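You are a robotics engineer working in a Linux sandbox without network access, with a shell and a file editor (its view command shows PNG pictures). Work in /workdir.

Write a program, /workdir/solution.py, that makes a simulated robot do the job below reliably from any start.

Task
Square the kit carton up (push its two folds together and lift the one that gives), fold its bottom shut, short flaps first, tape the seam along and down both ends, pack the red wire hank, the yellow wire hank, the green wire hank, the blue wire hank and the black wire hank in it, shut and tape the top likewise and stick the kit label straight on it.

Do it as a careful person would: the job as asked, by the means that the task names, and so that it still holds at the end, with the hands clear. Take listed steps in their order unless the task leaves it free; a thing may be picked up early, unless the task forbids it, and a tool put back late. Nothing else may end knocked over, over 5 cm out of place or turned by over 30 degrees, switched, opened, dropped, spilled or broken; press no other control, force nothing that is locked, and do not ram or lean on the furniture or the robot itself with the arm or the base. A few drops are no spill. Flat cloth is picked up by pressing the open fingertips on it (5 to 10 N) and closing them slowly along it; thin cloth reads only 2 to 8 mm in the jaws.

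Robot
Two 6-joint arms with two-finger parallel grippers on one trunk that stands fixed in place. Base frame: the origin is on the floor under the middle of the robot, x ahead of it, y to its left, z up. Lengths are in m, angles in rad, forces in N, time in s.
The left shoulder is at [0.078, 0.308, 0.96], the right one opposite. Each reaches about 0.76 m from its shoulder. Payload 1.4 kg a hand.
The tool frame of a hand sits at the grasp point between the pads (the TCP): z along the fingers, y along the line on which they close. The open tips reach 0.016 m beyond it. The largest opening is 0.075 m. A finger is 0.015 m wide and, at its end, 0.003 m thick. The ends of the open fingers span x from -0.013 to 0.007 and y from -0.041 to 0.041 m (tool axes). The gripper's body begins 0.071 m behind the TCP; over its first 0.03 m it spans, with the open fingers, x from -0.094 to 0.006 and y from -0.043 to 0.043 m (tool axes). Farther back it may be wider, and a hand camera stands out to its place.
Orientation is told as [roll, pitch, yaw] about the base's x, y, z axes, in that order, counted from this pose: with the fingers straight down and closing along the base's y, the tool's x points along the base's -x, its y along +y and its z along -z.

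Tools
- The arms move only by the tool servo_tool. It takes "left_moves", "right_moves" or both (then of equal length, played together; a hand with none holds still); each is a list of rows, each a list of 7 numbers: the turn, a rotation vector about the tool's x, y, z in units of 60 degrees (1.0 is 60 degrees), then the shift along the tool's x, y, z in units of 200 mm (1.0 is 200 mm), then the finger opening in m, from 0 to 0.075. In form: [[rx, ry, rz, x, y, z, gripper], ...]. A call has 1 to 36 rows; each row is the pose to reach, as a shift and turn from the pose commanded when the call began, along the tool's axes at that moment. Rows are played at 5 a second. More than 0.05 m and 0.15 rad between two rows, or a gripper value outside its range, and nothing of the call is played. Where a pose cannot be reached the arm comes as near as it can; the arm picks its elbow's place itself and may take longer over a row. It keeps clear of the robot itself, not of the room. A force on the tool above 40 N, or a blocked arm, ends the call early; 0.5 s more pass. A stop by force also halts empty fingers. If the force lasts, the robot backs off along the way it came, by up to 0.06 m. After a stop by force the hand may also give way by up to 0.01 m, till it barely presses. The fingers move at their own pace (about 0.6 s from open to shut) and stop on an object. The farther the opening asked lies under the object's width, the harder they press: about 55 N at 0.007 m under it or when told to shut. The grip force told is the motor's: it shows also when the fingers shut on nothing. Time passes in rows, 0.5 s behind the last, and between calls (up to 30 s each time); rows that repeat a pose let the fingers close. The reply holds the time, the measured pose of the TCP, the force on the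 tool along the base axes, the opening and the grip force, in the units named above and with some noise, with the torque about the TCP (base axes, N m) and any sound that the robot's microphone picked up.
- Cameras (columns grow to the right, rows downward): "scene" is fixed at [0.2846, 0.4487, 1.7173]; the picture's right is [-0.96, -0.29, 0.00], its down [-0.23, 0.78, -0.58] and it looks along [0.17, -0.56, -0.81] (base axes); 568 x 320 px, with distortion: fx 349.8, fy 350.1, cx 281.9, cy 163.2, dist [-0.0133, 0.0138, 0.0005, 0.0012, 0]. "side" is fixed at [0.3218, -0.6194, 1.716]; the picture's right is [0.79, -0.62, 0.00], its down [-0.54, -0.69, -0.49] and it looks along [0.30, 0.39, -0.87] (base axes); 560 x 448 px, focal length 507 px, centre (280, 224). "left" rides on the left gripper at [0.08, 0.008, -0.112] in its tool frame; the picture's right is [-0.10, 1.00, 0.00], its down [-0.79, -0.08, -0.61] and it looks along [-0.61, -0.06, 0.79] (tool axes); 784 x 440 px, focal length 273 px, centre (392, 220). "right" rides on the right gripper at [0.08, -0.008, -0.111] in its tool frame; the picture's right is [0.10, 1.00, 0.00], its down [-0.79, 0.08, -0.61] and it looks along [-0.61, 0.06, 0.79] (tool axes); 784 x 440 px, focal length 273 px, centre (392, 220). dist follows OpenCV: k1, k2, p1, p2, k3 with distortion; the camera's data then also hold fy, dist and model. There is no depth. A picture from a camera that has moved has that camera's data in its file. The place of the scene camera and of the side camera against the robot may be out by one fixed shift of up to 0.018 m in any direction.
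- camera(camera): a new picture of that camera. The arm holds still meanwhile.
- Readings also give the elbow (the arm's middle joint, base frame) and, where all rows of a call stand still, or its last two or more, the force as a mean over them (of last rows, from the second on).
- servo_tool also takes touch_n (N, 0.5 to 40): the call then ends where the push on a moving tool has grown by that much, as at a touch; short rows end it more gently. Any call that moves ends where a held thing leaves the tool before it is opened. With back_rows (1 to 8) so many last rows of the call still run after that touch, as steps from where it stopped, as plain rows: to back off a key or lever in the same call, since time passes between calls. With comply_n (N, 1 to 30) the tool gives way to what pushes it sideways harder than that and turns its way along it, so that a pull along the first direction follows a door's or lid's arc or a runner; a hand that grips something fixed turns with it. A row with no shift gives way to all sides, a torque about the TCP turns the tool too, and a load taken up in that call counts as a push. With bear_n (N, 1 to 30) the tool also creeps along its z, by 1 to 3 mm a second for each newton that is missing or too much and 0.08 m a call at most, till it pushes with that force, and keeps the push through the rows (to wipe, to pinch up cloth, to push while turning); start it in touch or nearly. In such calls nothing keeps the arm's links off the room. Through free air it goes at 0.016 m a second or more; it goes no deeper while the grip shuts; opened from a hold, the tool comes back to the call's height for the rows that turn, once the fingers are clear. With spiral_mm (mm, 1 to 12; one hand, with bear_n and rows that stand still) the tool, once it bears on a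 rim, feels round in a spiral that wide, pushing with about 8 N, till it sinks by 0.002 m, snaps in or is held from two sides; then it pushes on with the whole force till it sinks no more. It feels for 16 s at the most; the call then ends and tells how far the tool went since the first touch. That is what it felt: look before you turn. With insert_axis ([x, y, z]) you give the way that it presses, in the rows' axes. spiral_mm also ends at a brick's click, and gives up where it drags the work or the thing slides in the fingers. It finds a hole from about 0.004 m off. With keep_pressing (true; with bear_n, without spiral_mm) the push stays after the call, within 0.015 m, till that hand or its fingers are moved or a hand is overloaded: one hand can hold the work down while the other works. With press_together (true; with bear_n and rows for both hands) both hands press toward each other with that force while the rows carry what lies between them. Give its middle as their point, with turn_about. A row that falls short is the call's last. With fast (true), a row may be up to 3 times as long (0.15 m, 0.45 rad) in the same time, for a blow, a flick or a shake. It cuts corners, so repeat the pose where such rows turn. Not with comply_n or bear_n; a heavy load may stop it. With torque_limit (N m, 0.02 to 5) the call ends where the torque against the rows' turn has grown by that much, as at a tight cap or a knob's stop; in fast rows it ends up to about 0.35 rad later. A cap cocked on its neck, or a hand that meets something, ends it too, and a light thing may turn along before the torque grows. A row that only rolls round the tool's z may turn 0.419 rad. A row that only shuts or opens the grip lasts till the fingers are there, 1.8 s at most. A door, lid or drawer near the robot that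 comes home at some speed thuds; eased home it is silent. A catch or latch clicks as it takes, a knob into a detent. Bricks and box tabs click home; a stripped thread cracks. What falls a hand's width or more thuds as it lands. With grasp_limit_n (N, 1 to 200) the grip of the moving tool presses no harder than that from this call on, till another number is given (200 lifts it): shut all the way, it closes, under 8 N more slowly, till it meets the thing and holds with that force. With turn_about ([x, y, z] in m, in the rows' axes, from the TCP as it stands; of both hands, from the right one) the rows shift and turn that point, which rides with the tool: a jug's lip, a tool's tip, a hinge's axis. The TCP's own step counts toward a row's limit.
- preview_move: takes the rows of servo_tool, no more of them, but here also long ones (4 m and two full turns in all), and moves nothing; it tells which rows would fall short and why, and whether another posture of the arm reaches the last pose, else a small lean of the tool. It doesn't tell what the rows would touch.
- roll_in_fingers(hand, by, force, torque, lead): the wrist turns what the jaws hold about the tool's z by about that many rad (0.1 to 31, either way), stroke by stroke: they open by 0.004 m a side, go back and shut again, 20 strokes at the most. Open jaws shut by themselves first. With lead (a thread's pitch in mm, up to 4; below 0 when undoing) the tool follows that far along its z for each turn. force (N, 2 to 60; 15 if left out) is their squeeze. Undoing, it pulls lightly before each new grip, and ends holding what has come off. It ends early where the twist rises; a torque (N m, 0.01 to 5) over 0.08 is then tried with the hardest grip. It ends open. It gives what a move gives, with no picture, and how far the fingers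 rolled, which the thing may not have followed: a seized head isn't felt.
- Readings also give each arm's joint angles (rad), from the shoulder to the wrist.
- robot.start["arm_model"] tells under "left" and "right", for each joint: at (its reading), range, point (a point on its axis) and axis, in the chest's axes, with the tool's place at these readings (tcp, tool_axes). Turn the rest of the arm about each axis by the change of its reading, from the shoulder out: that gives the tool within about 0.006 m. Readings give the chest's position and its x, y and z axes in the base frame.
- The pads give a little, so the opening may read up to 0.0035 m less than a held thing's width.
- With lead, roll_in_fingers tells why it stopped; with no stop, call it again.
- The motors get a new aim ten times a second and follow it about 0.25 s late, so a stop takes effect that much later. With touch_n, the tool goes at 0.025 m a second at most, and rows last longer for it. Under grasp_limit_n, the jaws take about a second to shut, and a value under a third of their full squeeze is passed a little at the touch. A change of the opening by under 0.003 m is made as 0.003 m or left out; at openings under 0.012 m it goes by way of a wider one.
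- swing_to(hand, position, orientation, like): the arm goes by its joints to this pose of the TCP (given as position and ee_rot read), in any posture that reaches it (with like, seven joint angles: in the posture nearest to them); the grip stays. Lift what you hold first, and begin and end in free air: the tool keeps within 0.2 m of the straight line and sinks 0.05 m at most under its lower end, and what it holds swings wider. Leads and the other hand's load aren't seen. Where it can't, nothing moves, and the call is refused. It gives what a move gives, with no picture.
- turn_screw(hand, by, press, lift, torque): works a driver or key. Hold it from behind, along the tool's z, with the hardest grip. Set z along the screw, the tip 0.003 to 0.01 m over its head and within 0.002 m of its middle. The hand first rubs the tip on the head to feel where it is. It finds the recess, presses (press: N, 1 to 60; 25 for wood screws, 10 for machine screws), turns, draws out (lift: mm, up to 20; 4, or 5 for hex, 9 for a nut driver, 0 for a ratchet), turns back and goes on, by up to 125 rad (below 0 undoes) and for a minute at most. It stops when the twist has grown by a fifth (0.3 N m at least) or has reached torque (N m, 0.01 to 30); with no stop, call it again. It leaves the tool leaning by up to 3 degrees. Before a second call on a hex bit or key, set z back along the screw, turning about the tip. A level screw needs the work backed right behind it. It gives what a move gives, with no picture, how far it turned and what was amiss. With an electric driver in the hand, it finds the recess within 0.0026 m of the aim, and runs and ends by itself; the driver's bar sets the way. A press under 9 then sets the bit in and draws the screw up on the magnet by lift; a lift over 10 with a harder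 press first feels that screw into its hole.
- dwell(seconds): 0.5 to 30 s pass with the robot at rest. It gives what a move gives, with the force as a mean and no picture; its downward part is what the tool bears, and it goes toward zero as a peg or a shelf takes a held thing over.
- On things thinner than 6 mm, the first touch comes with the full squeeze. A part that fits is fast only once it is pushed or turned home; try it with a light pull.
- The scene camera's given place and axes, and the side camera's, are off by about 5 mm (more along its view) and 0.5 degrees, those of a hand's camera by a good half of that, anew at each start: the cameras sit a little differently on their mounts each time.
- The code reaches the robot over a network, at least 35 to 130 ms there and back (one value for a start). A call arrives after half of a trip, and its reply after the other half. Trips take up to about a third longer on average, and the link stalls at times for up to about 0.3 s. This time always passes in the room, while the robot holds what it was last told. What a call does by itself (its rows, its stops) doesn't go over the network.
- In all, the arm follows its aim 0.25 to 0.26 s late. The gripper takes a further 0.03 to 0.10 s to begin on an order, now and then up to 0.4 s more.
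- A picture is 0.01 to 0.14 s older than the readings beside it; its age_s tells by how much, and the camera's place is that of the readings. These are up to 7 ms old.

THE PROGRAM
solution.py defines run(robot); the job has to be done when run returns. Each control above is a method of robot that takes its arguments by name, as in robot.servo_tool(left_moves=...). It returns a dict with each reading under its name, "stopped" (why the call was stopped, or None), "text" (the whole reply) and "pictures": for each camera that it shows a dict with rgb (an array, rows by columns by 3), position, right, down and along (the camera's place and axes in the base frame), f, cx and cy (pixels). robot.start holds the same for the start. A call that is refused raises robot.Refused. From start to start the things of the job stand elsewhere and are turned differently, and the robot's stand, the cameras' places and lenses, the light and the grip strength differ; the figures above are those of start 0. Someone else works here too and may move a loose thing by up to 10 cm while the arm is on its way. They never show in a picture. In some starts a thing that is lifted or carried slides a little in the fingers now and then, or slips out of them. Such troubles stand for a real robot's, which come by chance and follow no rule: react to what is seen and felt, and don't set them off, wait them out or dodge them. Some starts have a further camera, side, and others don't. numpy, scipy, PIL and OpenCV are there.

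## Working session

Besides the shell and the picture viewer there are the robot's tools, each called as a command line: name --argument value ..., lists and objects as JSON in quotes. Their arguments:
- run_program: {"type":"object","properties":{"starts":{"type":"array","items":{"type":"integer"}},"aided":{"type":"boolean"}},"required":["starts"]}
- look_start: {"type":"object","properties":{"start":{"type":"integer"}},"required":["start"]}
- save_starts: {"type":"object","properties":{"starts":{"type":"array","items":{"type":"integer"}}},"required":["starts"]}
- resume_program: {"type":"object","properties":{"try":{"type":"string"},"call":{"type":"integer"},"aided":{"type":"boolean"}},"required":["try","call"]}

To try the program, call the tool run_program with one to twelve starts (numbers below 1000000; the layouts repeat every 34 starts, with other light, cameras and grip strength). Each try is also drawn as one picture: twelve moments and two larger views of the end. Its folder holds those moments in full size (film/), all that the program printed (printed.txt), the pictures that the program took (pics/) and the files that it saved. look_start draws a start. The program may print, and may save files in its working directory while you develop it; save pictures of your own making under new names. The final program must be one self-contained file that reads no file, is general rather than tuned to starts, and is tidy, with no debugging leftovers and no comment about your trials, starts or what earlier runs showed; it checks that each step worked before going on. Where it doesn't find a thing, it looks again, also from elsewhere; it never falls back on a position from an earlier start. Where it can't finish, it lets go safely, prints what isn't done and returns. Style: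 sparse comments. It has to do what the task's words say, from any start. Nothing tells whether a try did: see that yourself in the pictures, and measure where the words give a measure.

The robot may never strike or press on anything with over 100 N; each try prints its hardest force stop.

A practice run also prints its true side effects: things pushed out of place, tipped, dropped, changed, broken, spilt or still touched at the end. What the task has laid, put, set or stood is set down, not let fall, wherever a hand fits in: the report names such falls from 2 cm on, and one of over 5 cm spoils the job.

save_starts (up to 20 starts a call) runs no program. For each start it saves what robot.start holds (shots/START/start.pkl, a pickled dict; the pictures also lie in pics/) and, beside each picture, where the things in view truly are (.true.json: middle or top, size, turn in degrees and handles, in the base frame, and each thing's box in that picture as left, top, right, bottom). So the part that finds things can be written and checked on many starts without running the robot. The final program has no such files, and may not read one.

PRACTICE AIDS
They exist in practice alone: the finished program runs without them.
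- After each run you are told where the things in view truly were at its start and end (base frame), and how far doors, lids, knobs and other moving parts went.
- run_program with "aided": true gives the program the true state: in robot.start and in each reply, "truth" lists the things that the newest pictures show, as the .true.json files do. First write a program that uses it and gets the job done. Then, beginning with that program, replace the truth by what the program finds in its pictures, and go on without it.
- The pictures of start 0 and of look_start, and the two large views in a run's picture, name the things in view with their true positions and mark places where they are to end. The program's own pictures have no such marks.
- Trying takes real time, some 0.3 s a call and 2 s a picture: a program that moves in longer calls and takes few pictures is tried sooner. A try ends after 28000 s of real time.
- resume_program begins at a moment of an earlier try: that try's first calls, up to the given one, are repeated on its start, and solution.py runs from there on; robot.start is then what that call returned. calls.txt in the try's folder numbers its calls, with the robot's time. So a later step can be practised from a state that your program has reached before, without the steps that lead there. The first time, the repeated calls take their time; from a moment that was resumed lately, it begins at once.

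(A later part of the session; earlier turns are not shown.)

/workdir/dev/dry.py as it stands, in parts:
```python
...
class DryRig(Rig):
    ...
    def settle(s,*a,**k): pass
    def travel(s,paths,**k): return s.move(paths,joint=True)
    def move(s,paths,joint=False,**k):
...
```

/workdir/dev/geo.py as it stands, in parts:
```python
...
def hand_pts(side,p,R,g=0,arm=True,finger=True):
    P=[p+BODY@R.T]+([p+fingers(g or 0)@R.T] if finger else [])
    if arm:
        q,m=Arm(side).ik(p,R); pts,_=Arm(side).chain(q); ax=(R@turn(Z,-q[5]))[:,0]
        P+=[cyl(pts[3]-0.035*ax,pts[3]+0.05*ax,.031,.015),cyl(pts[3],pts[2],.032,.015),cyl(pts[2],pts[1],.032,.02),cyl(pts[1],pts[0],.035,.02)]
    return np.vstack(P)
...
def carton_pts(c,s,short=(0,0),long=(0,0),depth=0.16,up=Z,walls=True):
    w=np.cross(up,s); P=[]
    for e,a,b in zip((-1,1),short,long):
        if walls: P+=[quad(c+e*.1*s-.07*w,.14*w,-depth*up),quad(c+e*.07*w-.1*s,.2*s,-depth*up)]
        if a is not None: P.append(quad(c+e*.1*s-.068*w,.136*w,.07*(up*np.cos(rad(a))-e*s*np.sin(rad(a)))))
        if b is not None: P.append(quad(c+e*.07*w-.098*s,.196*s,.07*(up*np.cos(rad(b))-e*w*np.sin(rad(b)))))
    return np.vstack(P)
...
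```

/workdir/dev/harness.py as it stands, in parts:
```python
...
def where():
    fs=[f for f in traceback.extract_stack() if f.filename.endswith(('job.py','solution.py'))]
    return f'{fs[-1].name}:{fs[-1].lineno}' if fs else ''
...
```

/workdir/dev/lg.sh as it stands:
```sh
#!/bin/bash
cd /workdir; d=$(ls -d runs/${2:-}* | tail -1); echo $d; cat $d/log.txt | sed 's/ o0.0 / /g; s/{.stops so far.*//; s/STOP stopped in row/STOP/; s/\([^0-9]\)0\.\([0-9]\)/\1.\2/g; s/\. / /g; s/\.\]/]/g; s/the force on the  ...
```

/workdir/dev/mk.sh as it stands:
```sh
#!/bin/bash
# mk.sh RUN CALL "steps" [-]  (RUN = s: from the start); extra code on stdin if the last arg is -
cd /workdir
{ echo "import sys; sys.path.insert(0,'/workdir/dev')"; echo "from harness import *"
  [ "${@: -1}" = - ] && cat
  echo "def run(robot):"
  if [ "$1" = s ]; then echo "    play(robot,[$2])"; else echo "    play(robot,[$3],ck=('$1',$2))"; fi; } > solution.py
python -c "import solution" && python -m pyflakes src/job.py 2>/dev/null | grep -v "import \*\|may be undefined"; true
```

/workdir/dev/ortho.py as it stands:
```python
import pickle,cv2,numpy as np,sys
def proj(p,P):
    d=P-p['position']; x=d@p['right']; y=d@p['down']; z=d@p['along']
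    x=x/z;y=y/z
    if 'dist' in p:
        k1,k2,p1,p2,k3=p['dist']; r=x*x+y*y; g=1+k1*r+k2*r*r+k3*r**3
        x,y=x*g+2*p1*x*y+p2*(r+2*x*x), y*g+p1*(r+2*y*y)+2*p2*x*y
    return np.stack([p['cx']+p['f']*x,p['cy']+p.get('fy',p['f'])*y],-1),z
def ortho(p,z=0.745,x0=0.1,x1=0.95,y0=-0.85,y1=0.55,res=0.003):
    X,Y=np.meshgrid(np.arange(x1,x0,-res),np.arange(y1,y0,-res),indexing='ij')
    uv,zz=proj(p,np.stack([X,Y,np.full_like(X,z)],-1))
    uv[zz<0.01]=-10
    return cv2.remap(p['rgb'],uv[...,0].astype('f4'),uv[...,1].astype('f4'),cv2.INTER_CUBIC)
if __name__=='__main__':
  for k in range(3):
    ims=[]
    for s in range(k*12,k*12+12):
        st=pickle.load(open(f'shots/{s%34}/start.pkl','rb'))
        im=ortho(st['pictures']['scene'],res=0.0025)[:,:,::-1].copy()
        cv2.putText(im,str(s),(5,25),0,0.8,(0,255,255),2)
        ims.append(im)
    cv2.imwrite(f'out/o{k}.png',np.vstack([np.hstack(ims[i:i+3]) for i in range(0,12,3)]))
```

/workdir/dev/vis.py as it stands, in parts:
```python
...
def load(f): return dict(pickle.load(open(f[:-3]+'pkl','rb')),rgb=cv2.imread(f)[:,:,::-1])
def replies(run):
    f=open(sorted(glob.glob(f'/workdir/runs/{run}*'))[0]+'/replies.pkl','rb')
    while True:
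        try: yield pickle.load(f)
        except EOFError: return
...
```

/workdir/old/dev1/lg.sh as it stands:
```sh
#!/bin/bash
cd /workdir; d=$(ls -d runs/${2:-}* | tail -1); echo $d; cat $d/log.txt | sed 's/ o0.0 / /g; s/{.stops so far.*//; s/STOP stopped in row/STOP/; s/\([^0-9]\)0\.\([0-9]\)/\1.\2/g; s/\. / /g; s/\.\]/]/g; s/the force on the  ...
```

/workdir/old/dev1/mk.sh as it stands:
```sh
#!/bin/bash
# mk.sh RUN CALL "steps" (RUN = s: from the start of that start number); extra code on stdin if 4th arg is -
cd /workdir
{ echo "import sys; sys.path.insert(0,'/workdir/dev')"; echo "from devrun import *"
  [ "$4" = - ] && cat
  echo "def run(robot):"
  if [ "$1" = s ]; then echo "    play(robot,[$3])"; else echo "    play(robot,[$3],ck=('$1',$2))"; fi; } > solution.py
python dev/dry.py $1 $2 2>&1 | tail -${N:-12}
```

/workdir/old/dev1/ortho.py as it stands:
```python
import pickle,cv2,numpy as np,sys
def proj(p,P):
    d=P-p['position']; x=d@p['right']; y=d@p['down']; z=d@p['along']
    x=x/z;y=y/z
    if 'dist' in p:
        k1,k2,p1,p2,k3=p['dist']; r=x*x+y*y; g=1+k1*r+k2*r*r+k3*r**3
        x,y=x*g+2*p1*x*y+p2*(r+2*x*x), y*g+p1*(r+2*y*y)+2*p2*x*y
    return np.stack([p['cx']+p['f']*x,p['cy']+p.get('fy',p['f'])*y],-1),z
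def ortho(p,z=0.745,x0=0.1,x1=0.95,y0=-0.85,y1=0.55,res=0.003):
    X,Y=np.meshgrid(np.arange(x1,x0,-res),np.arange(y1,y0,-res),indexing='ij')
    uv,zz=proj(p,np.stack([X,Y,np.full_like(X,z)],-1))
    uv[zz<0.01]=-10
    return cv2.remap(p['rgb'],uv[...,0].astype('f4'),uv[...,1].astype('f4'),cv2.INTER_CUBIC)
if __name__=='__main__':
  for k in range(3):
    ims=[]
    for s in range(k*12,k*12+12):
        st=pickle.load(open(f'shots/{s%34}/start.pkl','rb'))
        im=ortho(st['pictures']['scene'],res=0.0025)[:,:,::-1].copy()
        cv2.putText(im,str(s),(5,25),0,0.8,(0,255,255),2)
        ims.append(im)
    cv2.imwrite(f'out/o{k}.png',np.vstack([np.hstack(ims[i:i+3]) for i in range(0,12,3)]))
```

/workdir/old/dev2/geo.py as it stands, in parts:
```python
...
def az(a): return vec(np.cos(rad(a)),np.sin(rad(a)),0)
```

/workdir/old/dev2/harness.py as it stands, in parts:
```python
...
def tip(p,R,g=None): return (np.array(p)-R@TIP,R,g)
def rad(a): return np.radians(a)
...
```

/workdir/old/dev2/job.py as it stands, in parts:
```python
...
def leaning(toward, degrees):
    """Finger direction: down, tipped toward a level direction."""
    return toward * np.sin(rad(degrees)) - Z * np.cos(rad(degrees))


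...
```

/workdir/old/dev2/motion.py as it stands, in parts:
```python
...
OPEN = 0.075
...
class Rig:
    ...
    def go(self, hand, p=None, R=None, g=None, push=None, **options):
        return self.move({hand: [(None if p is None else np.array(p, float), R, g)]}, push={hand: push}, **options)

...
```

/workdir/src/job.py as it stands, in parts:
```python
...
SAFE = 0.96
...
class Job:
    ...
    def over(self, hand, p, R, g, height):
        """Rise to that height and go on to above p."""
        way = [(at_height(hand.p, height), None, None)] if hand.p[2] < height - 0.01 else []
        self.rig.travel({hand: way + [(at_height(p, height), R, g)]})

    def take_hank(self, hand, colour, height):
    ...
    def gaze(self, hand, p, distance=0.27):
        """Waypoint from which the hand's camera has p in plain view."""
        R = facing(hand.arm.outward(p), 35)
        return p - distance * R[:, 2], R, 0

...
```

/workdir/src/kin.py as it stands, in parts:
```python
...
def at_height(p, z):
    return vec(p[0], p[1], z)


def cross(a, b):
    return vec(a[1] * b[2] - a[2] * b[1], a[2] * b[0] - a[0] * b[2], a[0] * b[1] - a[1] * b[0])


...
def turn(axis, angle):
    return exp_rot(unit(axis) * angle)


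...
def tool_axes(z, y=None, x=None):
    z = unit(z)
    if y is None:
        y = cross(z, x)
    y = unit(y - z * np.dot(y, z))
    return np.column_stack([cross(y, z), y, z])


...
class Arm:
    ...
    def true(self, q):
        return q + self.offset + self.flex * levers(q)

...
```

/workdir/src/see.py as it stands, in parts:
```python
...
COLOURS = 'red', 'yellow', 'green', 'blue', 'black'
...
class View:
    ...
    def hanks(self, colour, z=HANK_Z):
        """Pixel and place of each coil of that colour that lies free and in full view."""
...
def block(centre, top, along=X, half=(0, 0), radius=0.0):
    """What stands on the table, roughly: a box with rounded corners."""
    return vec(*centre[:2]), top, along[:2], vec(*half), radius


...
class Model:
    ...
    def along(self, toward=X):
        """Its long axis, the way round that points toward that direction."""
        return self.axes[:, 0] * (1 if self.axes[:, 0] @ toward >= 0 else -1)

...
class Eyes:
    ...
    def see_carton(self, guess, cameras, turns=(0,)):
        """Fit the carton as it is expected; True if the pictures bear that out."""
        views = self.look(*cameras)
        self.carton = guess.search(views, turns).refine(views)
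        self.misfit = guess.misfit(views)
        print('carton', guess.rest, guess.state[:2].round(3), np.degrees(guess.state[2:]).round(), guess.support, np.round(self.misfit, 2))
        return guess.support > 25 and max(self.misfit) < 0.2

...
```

View /workdir/out/a.png

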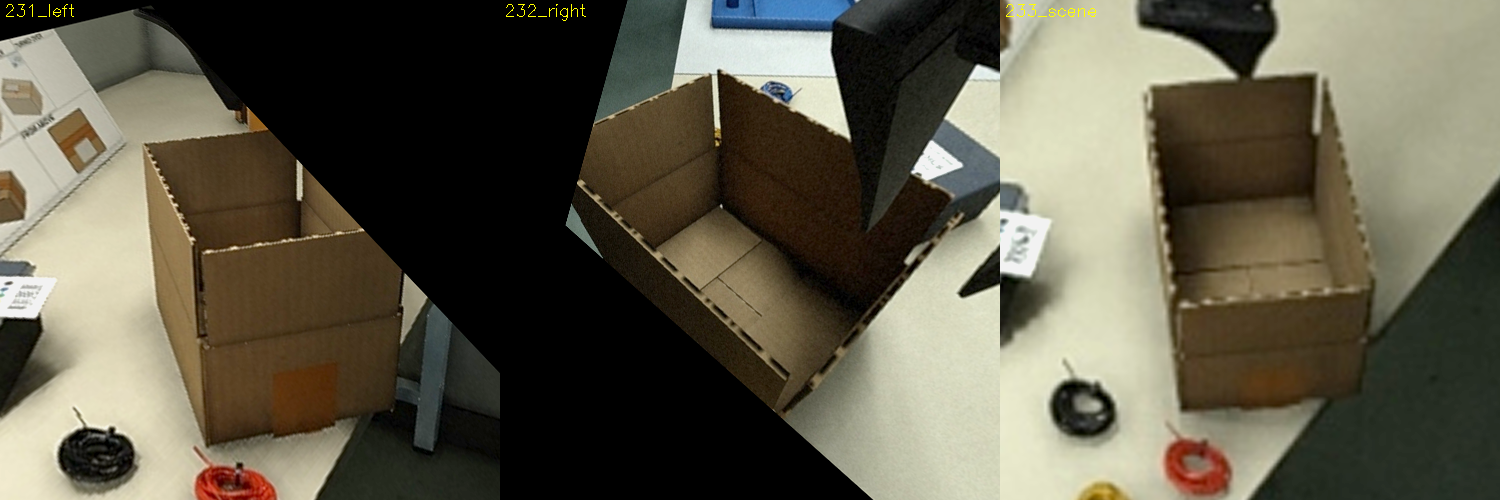

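```bash
cd /workdir && cat dev/t25.py; ls dev; python dev/t25.py | cut -c1-220; python - <<'E'
import json,glob
f=glob.glob('/workdir/shots/3/pics/*scene*.true.json')[0]
for t in json.load(open(f)) if isinstance(json.load(open(f)),list) else json.load(open(f)).get('things',[]): print({k:v for k,v in t.items() if k in('name','centre','size','yaw','top')})
E
```

```text
from lay import *
r=lambda p:f"{p[0]*100:.0f},{p[1]*100:.0f}"
for s in range(34):
    th=things(s); f=lambda n:[t for t in th if n in t['name']]
    o=f'{s} '
    for c in [t for t in th if t['name']=='kit carton'][:1]:
        u=np.array([np.cos(np.radians(c['yaw'])),np.sin(np.radians(c['yaw']))]); o+=f"C {r(np.array(c['centre'][:2])+.0715*u)} {round(c['yaw'])}"
    for g in f('gun')[:1]: o+=f" G {r(g['centre'])} {round(g['yaw'])}"
    for l in [t for t in th if t['name']=='kit label'][:1]: o+=f" L {r(l['centre'])} {round(l['yaw'])+90}"
    print(o,'H',' '.join(r(t['centre']) for t in f('hank')))
print(set(t['name'] for s in range(34) for t in things(s)))
print([t for t in things(20) if 'hank' in t['name']][0]); print([t for t in things(20) if 'label' in t['name']])
__pycache__
crop.py
dry.py
geo.py
gunerr.py
harness.py
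lay.py
lg.sh
mk.sh
ortho.py
sheet.py
t15.py
t16.py
t17.py
t18.py
t19.py
t20.py
t21.py
t22.py
t23.py
t24.py
t25.py
t26.py
t27.py
t28.py
vis.py
0 C 52,-37 -66 L 63,-6 18 H 51,4 52,19 44,3 43,-8 66,9
1  L 56,17 0 H 36,21 46,17 37,36 46,8 46,26
2 C 47,-28 -104 L 62,12 7 H 39,0 41,10 48,22 51,6 36,19
3 C 52,-34 -57 L 63,-1 25 H 40,-7 43,11 64,15 52,23 50,1
4 C 51,-34 -45 L 62,-1 -2 H 41,-8 44,23 39,9 50,-7 58,14
5 C 54,-21 4 L 59,6 -8 H 32,-7 47,17 38,8 50,-0 33,19
6 C 50,-25 -99 L 63,3 25 H 52,12 42,11 38,28 51,2 35,-7
7 C 43,-22 -88 L 54,24 13 H 63,7 36,14 42,23 38,5 52,11
8 C 39,-30 -93 L 58,4 -25 H 34,-7 48,-2 34,16 51,18 33,5
9 C 49,-19 -86 L 60,10 -24 H 39,4 38,14 44,31 49,18 55,29
10 C 41,-25 -5 L 51,-7 -9 H 32,-3 29,9 43,22 42,-6 52,5
11 C 33,-24 -100 L 54,5 -8 H 24,29 36,13 35,23 34,-2 52,21
12 C 42,-27 -101 L 52,20 -34 H 37,14 24,2 24,32 39,-2 26,16
13 C 46,-28 -104 L 64,2 27 H 50,-2 40,0 44,20 55,6 66,-11
14 C 41,-41 -129 L 60,6 9 H 45,-12 48,3 48,12 35,9 30,-0
15 C 40,-25 -90 L 51,7 0 H 26,-4 29,6 39,21 47,-4 40,8
16 C 45,-28 -86 L 60,3 4 H 46,-4 47,17 63,21 50,26 49,7
17 C 49,-31 -96 L 70,5 -21 H 42,2 55,7 57,19 41,-8 51,-4
18 C 49,-36 -101 L 64,-14 7 H 38,18 43,-3 40,8 50,-13 54,8
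19 C 50,-30 -76 L 60,13 -7 H 40,-3 52,17 40,8 55,-1 37,22
20 C 51,-20 -83 L 60,13 -6 H 65,-3 38,32 45,22 30,-1 44,10
21 C 36,-18 -88 L 59,22 -17 H 32,5 36,35 46,29 49,13 37,22
22 C 51,-23 -120 L 72,10 28 H 51,32 72,-4 43,22 56,13 46,11
23 C 42,-30 -88 L 57,7 -6 H 28,-6 60,-13 35,13 36,-4 47,14
24 C 54,-26 -78 L 63,0 6 H 37,-6 68,16 53,2 38,7 49,15
25 C 51,-20 -7 L 60,27 -25 H 42,12 37,20 46,35 53,12 50,26
26 C 45,-30 -80 L 52,6 -10 H 32,-5 40,7 28,23 43,-4 29,12
27 C 42,-22 -98 L 54,9 4 H 28,16 28,8 33,27 41,5 30,0
28 C 44,-24 -100 L 58,10 -8 H 40,3 31,10 42,28 48,-0 50,16
29 C 49,-25 -101 L 60,15 13 H 39,-1 46,19 38,11 51,-0 65,-1
30 C 46,-14 -59 L 55,11 -1 H 27,7 38,24 50,25 35,15 28,31
31 C 46,-18 -115 L 54,9 -4 H 30,-3 33,14 36,33 44,12 49,27
32 C 41,-38 -88 L 58,-4 -28 H 41,-15 30,20 42,-2 44,12 31,-8
33 C 36,-17 -79 L 48,20 -24 H 31,8 31,35 30,19 53,4 40,24
{'kit carton back wall', 'kit carton back top flap', 'kit carton inside', 'kit carton left top flap', 'kit carton right wall', 'label feeder', 'kit carton front top flap', 'kit carton left bottom flap', 'tote', 'kit cart
{'name': 'wire hank', 'centre': [0.654, -0.028, 0.753], 'size': [0.05, 0.061, 0.026], 'yaw': -131.0, 'tilt': 0, 'foot_top_z': [0.74, 0.766]}
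[{'name': 'kit label', 'centre': [0.598, 0.134, 0.815], 'size': [0.056, 0.09, 0.0], 'yaw': -96.0, 'tilt': 0, 'foot_top_z': [0.814, 0.816], 'box': [366, 279, 401, 312]}]
{'name': 'kit carton', 'centre': [0.485, -0.277, 0.742], 'size': [0.2, 0.091, 0.004], 'yaw': -57.0}
{'name': 'wire hank', 'centre': [0.402, -0.073, 0.753], 'size': [0.05, 0.061, 0.026], 'yaw': -22.0}
{'name': 'kit carton inside', 'top': [0.452, -0.298, 0.813], 'size': [0.188, 0.128], 'yaw': -57.0}
{'name': 'wire hank', 'centre': [0.43, 0.107, 0.753], 'size': [0.054, 0.059, 0.026], 'yaw': -36.0}
{'name': 'wire hank', 'centre': [0.642, 0.151, 0.753], 'size': [0.065, 0.052, 0.026], 'yaw': 54.0}
{'name': 'wire hank', 'centre': [0.525, 0.229, 0.753], 'size': [0.048, 0.068, 0.026], 'yaw': 86.0}
{'name': 'wire hank', 'centre': [0.505, 0.007, 0.753], 'size': [0.065, 0.046, 0.026], 'yaw': 0.0}
{'name': 'kit label', 'centre': [0.631, -0.012, 0.815], 'size': [0.056, 0.09, 0.0], 'yaw': -65.0}
{'name': 'kit carton left bottom flap', 'centre': [0.404, -0.294, 0.748]}
{'name': 'kit carton left wall', 'centre': [0.469, -0.252, 0.748]}
{'name': 'kit carton front bottom flap', 'centre': [0.417, -0.321, 0.742]}
{'name': 'kit carton left top flap', 'centre': [0.533, -0.209, 0.748]}
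{'name': 'kit carton front top flap', 'centre': [0.553, -0.232, 0.742]}
{'name': 'kit carton back bottom flap', 'centre': [0.494, -0.438, 0.751]}
{'name': 'kit carton back wall', 'centre': [0.562, -0.394, 0.751]}
{'name': 'kit carton back top flap', 'centre': [0.63, -0.349, 0.751]}
```

```bash
cd /workdir && cat > dev/t29.py <<'E'
from geo import *
A=Arm('left')
def pose(c,out,a,b,z,lean,pitch,roll=0):
    across=np.sign(b)*cross(Z,out)
    R=tool_axes(-Z+np.tan(rad(lean))*out+np.tan(rad(pitch))*across,x=across)@turn(Z,rad(roll))
    p=at_height(c,z)+a*out+abs(b)*across
    return tip(p,R)[:2]
def signed(P,c,out):
    w=cross(Z,out); B=[block(c+e*.0985*out,.904,out,(.002,.07)) for e in(-1,1)]+[block(c+e*.0685*w,.906,out,(.1,.002)) for e in(-1,1)]
    return B
for rng in(.50,.55,.58,.62):
  out=az(rad(-48)); c=at_height(A.base,TABLE)+rng*out
  F=carton_pts(at_height(c,.833),out,depth=.09); F=F[F[:,2]>.80]
  for a,b,z in((.03,.036,.776),(-.03,.036,.776),(-.03,-.036,.776),(-.02,.036,.776),(0,.02,.795)):
    best=[]
    for lean in range(0,36,3):
      for pitch in range(-21,16,3):
        p,R=pose(c,out,a,b,z,lean,pitch); m=A.ik(p,R)[1]
        if m<.03: continue
        H=hand_pts('left',p,R,.06,arm=False); d=H-c; aa=d@out; bb=d@cross(Z,out); 
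        # inside points must keep within the walls, outside ones beyond them
        ins=(np.abs(aa)<.0985)&(np.abs(bb)<.0685); body=((H-p)@R)[:,0]<.02
        side=np.where(body,np.minimum(.0965-np.abs(aa),.0665-np.abs(bb)),np.abs(np.abs(bb)-.0685)-.002)
        cl=np.where(H[:,2]>.905,np.hypot(np.maximum(side,0),H[:,2]-.905),np.where(side>0,side,-np.minimum(-side,.905-H[:,2])))
        best.append((round(cl.min()*1000,1),lean,pitch,round(m,2)))
    print(rng,a,b,z,sorted(best)[::-1][:3])
E
cd dev && python t29.py
```

```text
0.5 0.03 0.036 0.776 [(np.float64(3.4), 3, 3, np.float64(0.11)), (np.float64(2.9), 6, 3, np.float64(0.22)), (np.float64(2.8), 3, 0, np.float64(0.12))]
0.5 -0.03 0.036 0.776 [(np.float64(3.6), 0, 3, np.float64(0.48)), (np.float64(2.9), 0, 0, np.float64(0.48)), (np.float64(1.0), 3, 3, np.float64(0.52))]
0.5 -0.03 -0.036 0.776 [(np.float64(3.6), 0, 3, np.float64(0.48)), (np.float64(2.9), 0, 0, np.float64(0.48)), (np.float64(1.0), 3, 3, np.float64(0.52))]
0.5 -0.02 0.036 0.776 [(np.float64(3.6), 0, 3, np.float64(0.41)), (np.float64(3.4), 3, 3, np.float64(0.51)), (np.float64(2.9), 6, 3, np.float64(0.52))]
0.5 0 0.02 0.795 [(np.float64(13.0), 0, -12, np.float64(0.21)), (np.float64(12.8), 3, -12, np.float64(0.31)), (np.float64(12.4), 6, -12, np.float64(0.42))]
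0.55 0.03 0.036 0.776 [(np.float64(2.3), 33, 0, np.float64(0.5)), (np.float64(2.3), 30, 0, np.float64(0.5)), (np.float64(2.3), 27, 0, np.float64(0.5))]
0.55 -0.03 0.036 0.776 [(np.float64(3.6), 0, 3, np.float64(0.09)), (np.float64(2.9), 0, 0, np.float64(0.09)), (np.float64(1.0), 3, 3, np.float64(0.19))]
0.55 -0.03 -0.036 0.776 [(np.float64(3.6), 0, 3, np.float64(0.09)), (np.float64(2.9), 0, 0, np.float64(0.09)), (np.float64(1.0), 3, 3, np.float64(0.19))]
0.55 -0.02 0.036 0.776 [(np.float64(3.4), 3, 3, np.float64(0.11)), (np.float64(2.9), 6, 3, np.float64(0.22)), (np.float64(2.8), 3, 0, np.float64(0.12))]
0.55 0 0.02 0.795 [(np.float64(12.4), 6, -12, np.float64(0.03)), (np.float64(11.6), 9, -12, np.float64(0.14)), (np.float64(10.5), 12, -12, np.float64(0.25))]
0.58 0.03 0.036 0.776 [(np.float64(2.3), 33, 0, np.float64(0.5)), (np.float64(2.3), 30, 0, np.float64(0.42)), (np.float64(2.3), 27, 0, np.float64(0.32))]
0.58 -0.03 0.036 0.776 [(np.float64(-3.3), 6, 6, np.float64(0.06)), (np.float64(-3.3), 6, 3, np.float64(0.06)), (np.float64(-3.3), 6, 0, np.float64(0.06))]
0.58 -0.03 -0.036 0.776 [(np.float64(-3.3), 6, 6, np.float64(0.06)), (np.float64(-3.3), 6, 3, np.float64(0.06)), (np.float64(-3.3), 6, 0, np.float64(0.06))]
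0.58 -0.02 0.036 0.776 [(np.float64(2.3), 9, 0, np.float64(0.09)), (np.float64(2.0), 9, 3, np.float64(0.09)), (np.float64(0.0), 9, 6, np.float64(0.08))]
0.58 0 0.02 0.795 [(np.float64(9.7), 15, -9, np.float64(0.13)), (np.float64(9.2), 15, -12, np.float64(0.12)), (np.float64(8.3), 18, -9, np.float64(0.24))]
0.62 0.03 0.036 0.776 [(np.float64(2.3), 33, 0, np.float64(0.2)), (np.float64(2.3), 30, 0, np.float64(0.1)), (np.float64(-0.3), 30, 3, np.float64(0.09))]
0.62 -0.03 0.036 0.776 [(np.float64(-14.9), 15, 12, np.float64(0.03)), (np.float64(-14.9), 15, 0, np.float64(0.07)), (np.float64(-15.0), 15, 9, np.float64(0.05))]
0.62 -0.03 -0.036 0.776 [(np.float64(-14.9), 15, 12, np.float64(0.03)), (np.float64(-14.9), 15, 0, np.float64(0.07)), (np.float64(-15.0), 15, 9, np.float64(0.05))]
0.62 -0.02 0.036 0.776 [(np.float64(-8.4), 18, 0, np.float64(0.09)), (np.float64(-8.5), 18, 9, np.float64(0.07)), (np.float64(-8.5), 18, 6, np.float64(0.08))]
0.62 0 0.02 0.795 [(np.float64(2.5), 24, -6, np.float64(0.13)), (np.float64(1.2), 24, -9, np.float64(0.13)), (np.float64(-0.0), 24, -12, np.float64(0.13))]
```

```bash
cd /workdir && cat >> src/job.py <<'E'

    def put_in(self, along, across, height):
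        """Lower the held hank into the box, the hand's camera astride a long flap."""
        rig, L, box = self.rig, self.left, self.eyes.carton
        side = np.sign(across) * cross(Z, box.along(box.origin - L.arm.base))
        self.over(L, box.origin, tool_axes(leaning(box.along(box.origin - L.arm.base), 20), x=side), None, 1.0)
        self.eyes.see_carton(box, ['right', 'left', 'scene'])
        out = box.along(box.origin - L.arm.base)
        side = np.sign(across) * cross(Z, out)
        slot = at_height(box.origin, TABLE + height) + along * out + abs(across) * side
        for lean in range(12 * (along > 0), 36, 2):
            R = tool_axes(leaning(out, lean) + (0.03 if abs(across) > 0.03 else -0.18) * side, x=side)
            if L.arm.ik(*tip(slot, R)[:2])[1] > 0.05:
                break
        entry = np.clip(0.09 * np.tan(rad(lean)) - along, -0.01, 0.025) * out
        way = [tip(at_height(slot, TABLE + z) + k * entry - back * side, R)
               for z, k, back in ((0.19, 1, 0.025), (0.14, 1, 0.022), (0.095, 1, 0.003), (0.06, 1, 0), (height, 0, 0))]
        rig.move({L: way[:1]})
        rig.settle(L)
        rig.move({L: way[1:]}, step=0.012)
        held = L.opening > 0.03
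        rig.go(L, g=min(L.opening + 0.012, OPEN), hold=2)
        rig.move({L: way[3::-1]}, step=0.02)
        return held

    def pack(self):
        rig, eyes, L, R = self.rig, self.eyes, self.left, self.right
        rig.travel({R: [(R.p + 0.04 * Z, None, None), self.gaze(R, eyes.carton.origin - 0.08 * Y + 0.08 * Z, 0.3)]})
        eyes.see_carton(eyes.carton, ['left', 'right', 'scene'])
        for colour, slot in zip(COLOURS, ((-0.027, 0.038, 0.035), (-0.027, -0.038, 0.035), (0.03, 0.038, 0.035), (0.03, -0.038, 0.035), (0, 0.02, 0.052))):
            self.take_hank(L, colour, SAFE)
            self.put_in(*slot)
            del eyes.hanks[colour]
E
dev/mk.sh 072_start3 230 "(watch,'put_in','right'),'pack',snap"
```

```text
(no output)
```

resume_program --try "072_start3" --call 230 --aided true

```text
start 3: the program ran to its end; ended at 577 s after 135 calls; force stops 0; side effects: none; picture: runs/073_start3/film.png
truly, at the start (base frame, m): kit carton middle [0.485, -0.277, 0.742], turned -57.0 degrees; wire hank middle [0.402, -0.073, 0.753], turned -22.0 degrees; kit carton inside top [0.452, -0.298, 0.813], turned -57.0 degrees; wire hank middle [0.43, 0.107, 0.753], turned -36.0 degrees; wire hank middle [0.642, 0.151, 0.753], turned 54.0 degrees; wire hank middle [0.525, 0.229, 0.753], turned 86.0 degrees; wire hank middle [0.505, 0.007, 0.753], turned 0.0 degrees; kit label middle [0.631, -0.012, 0.815], turned -65.0 degrees; kit carton left bottom flap middle [0.404, -0.294, 0.748], turned to 0.0 degrees (shut 90.0, open 0.0); kit carton left wall middle [0.469, -0.252, 0.748], turned to 2.0 degrees (shut 90.0, open 0.0); kit carton front bottom flap middle [0.417, -0.321, 0.742], turned to 0.0 degrees (shut 90.0, open 0.0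); kit carton left top flap middle [0.533, -0.209, 0.748], turned to 0.0 degrees (shut 90.0, open 0.0); kit carton front top flap middle [0.553, -0.232, 0.742], turned to 0.0 degrees (shut 90.0, open 0.0); kit carton back bottom flap middle [0.494, -0.438, 0.751], turned to 0.0 degrees (shut 90.0, open 0.0); kit carton back wall middle [0.562, -0.394, 0.751], turned to 178.0 degrees (shut 90.0, open 0.0); kit carton back top flap middle [0.63, -0.349, 0.751], turned to 0.0 degrees (shut 90.0, open 0.0)
truly, at the end (base frame, m): kit carton middle [0.495, -0.074, 0.787], turned -47.0 degrees; wire hank middle [0.466, -0.081, 0.759], turned -101.0 degrees; kit carton inside top [0.442, -0.123, 0.748], turned -47.0 degrees; wire hank middle [0.396, -0.127, 0.76], turned 51.0 degrees; wire hank middle [0.493, -0.113, 0.769], turned -90.0 degrees; wire hank middle [0.444, -0.168, 0.761], turned 136.0 degrees; wire hank middle [0.45, -0.118, 0.772], turned -17.0 degrees; kit label middle [0.631, -0.012, 0.815], turned -65.0 degrees; kit carton front top flap middle [0.495, -0.074, 0.869], turned to 0.6 degrees (shut 90.0, open 0.0); kit carton back top flap middle [0.387, -0.168, 0.87], turned to -0.7 degrees (shut 90.0, open 0.0); kit carton right top flap middle [0.512, -0.197, 0.865], turned to -2.8 degrees (shut 90.0, open 0.0); kit carton left top flap middle [0.372, -0.047, 0.865], turned to 0.2 degrees (shut 90.0, open 0.0); kit carton back wall middle [0.386, -0.168, 0.788], turned to 88.1 degrees (shut 90.0, open 0.0); kit carton right wall middle [0.51, -0.196, 0.788], turned to 91.9 degrees (shut 90.0, open 0.0); kit carton left wall middle [0.371, -0.047, 0.788], turned to 91.9 degrees (shut 90.0, open 0.0); kit carton right bottom flap middle [0.486, -0.169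, 0.746], turned to 89.7 degrees (shut 90.0, open 0.0)
truly, parts that move: kit carton left bottom flap turns from 90 (shut) to 0 (open) degrees: 0 at the start, 0 to 90.2 on the way, 89.7 at the end; kit carton left wall turns from 90 (shut) to 0 (open) degrees: 2 at the start, 2 to 91.9 on the way, 91.9 at the end; kit carton front bottom flap turns from 90 (shut) to 0 (open) degrees: 0 at the start, -1.3 to 90.3 on the way, 89.5 at the end; kit carton left top flap turns from 90 (shut) to 0 (open) degrees: 0 at the start, 0 to 0.2 on the way, 0.2 at the end; kit carton front top flap turns from 90 (shut) to 0 (open) degrees: 0 at the start, -0.1 to 1.6 on the way, 0.6 at the end; kit carton back bottom flap turns from 90 (shut) to 0 (open) degrees: 0 at the start, -0.9 to 90.4 on the way, 89.9 at the end; kit carton back wall turns from 90 (shut) to 0 (open) degrees: 178 at the start, 88.1 to 178 on the way, 88.1 at the end; kit carton back top flap turns from 90 (shut) to 0 (open) degrees: 0 at the start, -0.7 to 1.7 on the way, -0.7 at the end
```

```bash
cd /workdir && H=100 dev/lg.sh 170
```

```text
runs/073_start3
== watch put_in right
== pack
#231 t402.7 pack:527  R[.282 -.251 1.066] F[3 -1 5] e[0 0 1][0 0 0]  | FTF=1 KBF=90 LBF=90 LW=92 RTF=-3 RW=92 C[.505, -.08, .788] yaw-46.0 tilt90
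carton upright [ .45 -.13] [-45  91   1   1  -3  -1] 137 [.01 .02]
#235 t407.3 over:112  L[.388 .036 .957] F[0 1 4] o.075 e[-2 -1 -3][0 1 0]  | FBF=90
#236 t409.1 take_hank:120  L[.385 .036 .826] F[0 0 4] o.075 e[-5 -1 -4][0 1 -1]
#237 t410.1 take_hank:121  L[.39 .036 .828] F[7 -3 -2] o.075 e[0 -1 -2][0 0 0]
hank moved [ .002 -.003  .001]
#239 t411.7 take_hank:128  L[.391 .035 .788] F[2 1 4] o.075 e[-2 1 -2][0 0 0]
#240 t413.1 take_hank:130  L[.391 .035 .759] F[1 2 4] o.075 e[-2 1 -1][0 0 0]  | RBF=90
#241 t414.8 take_hank:131  L[.391 .034 .759] F[2 1 5] o.0553 e[-1 1 -1][0 0 0]
#242 t416.2 take_hank:132  L[.394 .033 .801] F[0 1 -4] o.0553 e[2 -1 1][0 0 0]
#243 t420.4 over:112  L[.448 -.131 .993] F[-8 12 -6] o.0553 e[-3 -1 -7][1 1 0]
carton upright [ .453 -.129] [-46  89  -1   1  -2   9] 118 [.02 .12]
#247 t422.6 put_in:517  L[.46 -.113 .939] F[-13 15 -6] o.0553 e[-1 1 -7][1 0 0]
#249 t423.9 put_in:518  L[.461 -.115 .945] F[-2 4 0] o.0553 e[0 0 -1][0 0 0]
#251 t428.2 put_in:519  L[.457 -.074 .787] F[3 -4 -2] o.0553 e[-4 5 -4][1 1 0]  | C[.498, -.073, .787] yaw-44.0 tilt90
#253 t429.8 put_in:521  L[.458 -.076 .787] F[2 -3 -2] o.0672 e[-3 3 -4][1 0 0]
#255 t433.1 put_in:522  L[.463 -.115 .95 ] F[5 -4 -2] o.0672 e[2 -1 4][-1 -1 0]
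#257 t438.3 over:112  L[.42 .104 .958] F[12 -8 3] o.075 e[-1 0 -2][0 1 0]
#258 t440.3 take_hank:120  L[.418 .103 .827] F[2 -2 2] o.075 e[-3 -1 -4][0 1 0]
#259 t441.3 take_hank:121  L[.419 .104 .826] F[11 -8 -0] o.075 e[-2 0 -5][0 0 0]
#260 t442.3 take_hank:121  L[.421 .104 .83 ] F[-1 0 -5] o.075 e[1 0 -1][0 0 0]
hank moved [0    .002 .001]
#262 t444.1 take_hank:128  L[.419 .107 .789] F[1 -2 3] o.075 e[-1 1 -2][0 0 0]
#263 t445.6 take_hank:130  L[.42 .107 .76 ] F[0 -1 4] o.075 e[-1 1 -1][0 0 0]
#264 t447.4 take_hank:131  L[.42 .107 .76 ] F[-1 -1 5] o.0463 e[0 1 -1][0 0 0]
#265 t448.8 take_hank:132  L[.424 .106 .803] F[-1 -0 -4] o.0463 e[3 0 2][0 -1 0]
#266 t453.5 over:112  L[.45 -.13 .994] F[-13 12 -5] o.0463 e[-2 -1 -6][1 0 0]
carton upright [ .444 -.125] [-44  90   0  -1  -2   2] 86 [.07 .18]
#270 t455.9 put_in:517  L[.43 -.131 .94 ] F[-0 2 1] o.0463 e[-1 2 -6][0 1 0]
#272 t457.0 put_in:518  L[.428 -.13 .934] F[-13 13 -5] o.0461 e[-3 4 -12][1 2 0]
#274 t458.2 put_in:518  L[.429 -.131 .937] F[6 -5 -1] o.0461 e[-2 2 -9][1 1 0]
#276 t462.3 put_in:519  L[.391 -.131 .79 ] F[5 -5 -2] o.0461 e[-4 3 -1][1 1 0]  | KTF=1 C[.495, -.075, .788] yaw-47.0 tilt90
#278 t463.9 put_in:521  L[.395 -.134 .791] F[10 -10 -1] o.0582 e[0 0 0][0 0 1]
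#280 t467.1 put_in:522  L[.43 -.133 .947] F[-2 0 -5] o.0582 e[-1 0 1][0 0 0]
#282 t470.4 over:112  L[.635 .16 .958] F[8 -4 0] o.075 e[-2 4 -2][0 1 1]
#283 t472.4 take_hank:120  L[.633 .161 .818] F[1 -0 3] o.075 e[-4 4 -13][1 2 0]
#284 t473.6 take_hank:121  L[.637 .157 .824] F[13 -4 -3] o.075 e[0 0 -7][0 0 0]
#285 t474.6 take_hank:121  L[.638 .157 .835] F[0 0 -5] o.075 e[2 0 4][0 0 0]
hank moved [-.001  0     .002]
#287 t476.4 take_hank:128  L[.634 .157 .784] F[1 0 4] o.075 e[-2 0 -6][0 1 0]
#288 t477.5 take_hank:129  L[.636 .156 .787] F[11 -2 -3] o.075 e[0 -1 -4][0 0 0]
#289 t478.5 take_hank:129  L[.637 .155 .792] F[12 -3 -4] o.075 e[1 -1 1][0 0 0]
#290 t480.1 take_hank:130  L[.635 .155 .757] F[1 0 4] o.075 e[-1 -1 -4][0 0 0]
#291 t481.7 take_hank:131  L[.635 .155 .756] F[0 -0 4] o.0542 e[-1 -2 -4][0 0 0]
#292 t483.1 take_hank:132  L[.638 .154 .806] F[-1 1 -4] o.0542 e[2 -2 5][0 0 0]
#293 t489.4 over:112  L[.44 -.125 1.003] F[5 -7 2] o.0542 e[-4 0 3][0 0 0]
carton upright [ .441 -.121] [-48  90  -1  -2  -2   7] 83 [.07 .12]
#297 t491.6 put_in:517  L[.469 -.127 .925] F[-4 3 1] o.0542 e[-2 4 -20][2 2 0]
#299 t492.8 put_in:518  L[.472 -.13 .93 ] F[5 -8 -2] o.0542 e[1 1 -15][1 1 0]
#301 t493.9 put_in:518  L[.473 -.135 .959] F[2 -2 -3] o.0542 e[2 -4 13][-2 -1 0]
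#303 t498.4 put_in:519  L[.487 -.115 .796] F[5 -6 1] o.0542 e[0 -2 6][-1 0 0]
#305 t500.3 put_in:521  L[.487 -.115 .796] F[0 -0 -0] o.0662 e[-1 -3 6][0 0 0]
#307 t503.5 put_in:522  L[.472 -.132 .945] F[2 -2 -4] o.0662 e[1 -1 0][0 0 0]  | KTF=-1
#309 t508.9 over:112  L[.512 .233 .957] F[12 -2 2] o.075 e[0 2 -3][0 0 0]
#310 t510.9 take_hank:120  L[.507 .232 .825] F[0 -0 2] o.075 e[-5 1 -6][0 1 0]
#311 t511.9 take_hank:121  L[.513 .23 .831] F[0 0 -4] o.075 e[1 -1 0][0 0 0]
hank moved [-.001  .002  .001]
#313 t513.9 take_hank:128  L[.511 .233 .788] F[2 -1 4] o.075 e[-1 1 -3][0 1 0]
#314 t515.0 take_hank:129  L[.51 .233 .788] F[9 -2 -1] o.075 e[-1 0 -3][0 0 0]
#315 t516.0 take_hank:129  L[.509 .233 .788] F[15 -3 -2] o.075 e[-2 1 -3][0 0 0]
#316 t517.4 take_hank:130  L[.51 .233 .758] F[0 -1 4] o.075 e[-1 0 -3][0 1 0]
#317 t519.0 take_hank:131  L[.51 .233 .758] F[5 -2 5] o.0471 e[-1 0 -3][0 0 0]
#318 t520.6 take_hank:132  L[.515 .232 .804] F[2 -1 -4] o.0471 e[3 0 3][0 0 0]
#319 t525.1 over:112  L[.439 -.126 .996] F[-12 11 -6] o.0471 e[-2 -5 -4][0 0 -1]
carton upright [ .441 -.124] [-46  91  -2   2  -1   1] 82 [.11 .14]
#323 t527.4 put_in:517  L[.447 -.153 .939] F[-1 1 4] o.0471 e[-1 1 -6][0 1 0]
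#325 t528.5 put_in:518  L[.447 -.153 .939] F[-14 14 -5] o.0471 e[-1 1 -6][0 1 0]
#327 t529.6 put_in:518  L[.448 -.153 .941] F[-1 1 -4] o.0471 e[0 1 -4][0 1 0]
#329 t534.0 put_in:519  L[.431 -.171 .8 ] F[5 -4 -0] o.0471 e[2 -2 10][-1 -1 0]
#331 t535.6 put_in:521  L[.43 -.171 .8 ] F[-0 1 -0] o.059 e[2 -2 10][-1 -1 0]
#333 t538.9 put_in:522  L[.447 -.154 .944] F[3 -4 -3] o.059 e[-1 0 -1][0 0 0]
#335 t544.9 over:112  L[.495 .044 .956] F[11 -5 1] o.075 e[0 0 -4][0 0 0]
#336 t547.0 take_hank:120  L[.491 .043 .824] F[2 -1 2] o.075 e[-4 0 -7][0 1 0]
#337 t548.0 take_hank:121  L[.493 .043 .825] F[12 -5 -2] o.075 e[-2 -1 -5][0 1 0]
#338 t549.0 take_hank:121  L[.497 .042 .834] F[14 -5 -0] o.075 e[2 -1 3][0 -1 0]
hank moved [.003 .002 .001]
#340 t550.8 take_hank:128  L[.496 .047 .787] F[-1 -0 4] o.075 e[-2 1 -4][1 0 0]
#341 t551.8 take_hank:129  L[.497 .046 .787] F[13 -4 -2] o.075 e[-1 1 -4][0 0 0]
#342 t552.8 take_hank:129  L[.497 .046 .788] F[-2 -0 -5] o.075 e[-1 0 -3][0 0 0]
#343 t554.5 take_hank:130  L[.495 .046 .761] F[1 -1 6] o.075 e[-3 1 0][0 1 0]
#344 t556.1 take_hank:131  L[.495 .046 .76 ] F[-2 0 5] o.0553 e[-2 0 -1][0 1 0]
#345 t557.5 take_hank:132  L[.501 .044 .805] F[-2 0 -5] o.0553 e[3 -2 4][-1 -1 0]
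#346 t561.1 over:112  L[.433 -.126 .984] F[-3 3 -0] o.0553 e[-7 -3 -16][1 2 -1]
carton upright [ .443 -.122] [-48  89  -3   4  -1   5] 77 [.08 .32]
#350 t563.3 put_in:517  L[.455 -.134 .935] F[2 -4 4] o.0553 e[-1 1 -10][1 1 0]
#352 t564.4 put_in:518  L[.456 -.135 .933] F[12 -15 3] o.0553 e[0 1 -11][1 1 0]
#354 t565.6 put_in:518  L[.457 -.135 .955] F[3 -5 -1] o.0553 e[1 0 10][-1 -1 0]
#356 t569.9 put_in:519  L[.457 -.102 .803] F[14 -15 -2] o.0553 e[-2 0 -4][0 0 0]
#358 t571.9 put_in:521  L[.457 -.103 .803] F[2 -2 -0] o.0672 e[-3 -1 -4][0 0 0] {'left hand out of reach, approached as far as the arm can': "row 1 (row 1: the arm can't 
#359 t572.8 put_in:521 swing_to L[.457 -.103 .803] F[-0 -0 1] o.0672 e[0 0 0][0 0 0]
#361 t576.1 put_in:522  L[.456 -.134 .945] F[11 -10 3] o.0672 e[0 1 0][0 0 0]
== snap
```

```bash
cd /workdir && python dev/crop.py 073 0.443 -0.125 0.83 0.16 4 252 277 304 330 357 362-364; grep -n "^#27[0-4]\|^#29[7-9]\|^#30[01]" runs/073*/log.txt | head -3; python - <<'E'
import sys; sys.path[:0]=['/workdir/dev']
from vis import *
import pickle
f=open('/workdir/runs/073_start3/replies.pkl','rb')
while 1:
    try: n,name,k,r,h=pickle.load(f)
    except EOFError: break
    if n in(270,272,274,297,299,301,350,352,354,356,358): print(n,vec(*r['left_joint angles']),'goal',h['left']['goal'],'slack',h['left']['slack'])
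    if n==358: print(r['text'][:600])
E
```

```text
48:#270 t455.9 put_in:517  L[0.43 -0.131 0.94 ] F[-0. 2. 1.] o0.0463 e[-1 2 -6][0 1 0]
49:#271 cam right
50:#272 t457.0 put_in:518  L[0.428 -0.13 0.934] F[-13. 13. -5.] o0.0461 e[-3 4 -12][1 2 0]
270 [0.77  0.984 0.    0.606 1.204 1.541 1.597] goal [-0.771  0.991  0.573  1.219  0.029 -1.596] slack [-0.006  0.036  0.014  0.023  0.018 -0.017]
272 [0.77  1.016 0.    0.559 1.248 1.541 1.599] goal [-0.771  0.991  0.573  1.219  0.029 -1.596] slack [-0.006  0.046 -0.027  0.043  0.018 -0.017]
274 [0.77  1.007 0.    0.571 1.236 1.538 1.599] goal [-0.771  0.991  0.573  1.219  0.029 -1.596] slack [-0.006 -0.032  0.017 -0.021  0.018 -0.017]
297 [ 0.897  1.058  0.     0.552  1.114  1.653 -1.499] goal [-0.899  1.024  0.553  1.098 -0.086  1.5  ] slack [ 0.006  0.038  0.019 -0.024  0.009  0.017]
299 [ 0.895  1.049  0.     0.553  1.096  1.655 -1.501] goal [-0.899  1.024  0.553  1.098 -0.086  1.5  ] slack [ 0.006 -0.034  0.025 -0.043 -0.016  0.017]
301 [ 0.901  1.014  0.     0.538  1.087  1.655 -1.506] goal [-0.899  1.024  0.553  1.098 -0.086  1.5  ] slack [-0.005 -0.058 -0.017 -0.043 -0.016  0.017]
350 [ 0.857  0.997  0.     0.602  1.119  1.422 -1.541] goal [-0.858  0.976  0.612  1.107  0.147  1.541] slack [ 0.006  0.037  0.019 -0.024  0.018  0.017]
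352 [ 0.855  0.991  0.     0.623  1.1    1.419 -1.545] goal [-0.858  0.976  0.612  1.107  0.147  1.541] slack [ 0.006 -0.033  0.03  -0.037  0.018  0.017]
354 [ 0.855  0.955  0.     0.618  1.101  1.419 -1.545] goal [-0.858  0.976  0.612  1.107  0.147  1.541] slack [ 0.006 -0.049 -0.017  0.022  0.018  0.017]
356 [ 0.812  1.171  0.     0.724  1.04   1.403 -1.59 ] goal [-0.81   1.164  0.725  1.035  0.164  1.586] slack [ 0.006 -0.037  0.019 -0.022  0.018  0.017]
358 [ 0.813  1.173  0.     0.723  1.038  1.407 -1.588] goal [-0.81   1.164  0.725  1.035  0.164  1.586] slack [ 0.006 -0.037  0.019 -0.022  0.018  0.017]
time_s: 571.9
left_position: [0.4603, -0.1006, 0.8012]
left_ee_rot: [0.213, -0.157, -2.437]
left_wrist_force: [0.8, -0.9, -0.2]
left_mean force: [1.65, -1.57, -0.06]
left_torque: [0.05, 0.02, 0.02]
left_opening: 0.0672
left_grip_force: 0.0
left_joint angles: [0.813, 1.173, 0.0, 0.723, 1.038, 1.407, -1.588]
left_elbow: [0.241, 0.108, 1.0619]
left hand out of reach, approached as far as the arm can: row 1 (row 1: the arm can't take that pose from this posture; short by 0.0 m and 0.052 rad)
right_position: [0.2819, -0.2514, 1.0539]
right_ee_rot: [-0.002, -0.593, 0.207]
right_wrist_force: [0.5, -0
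```

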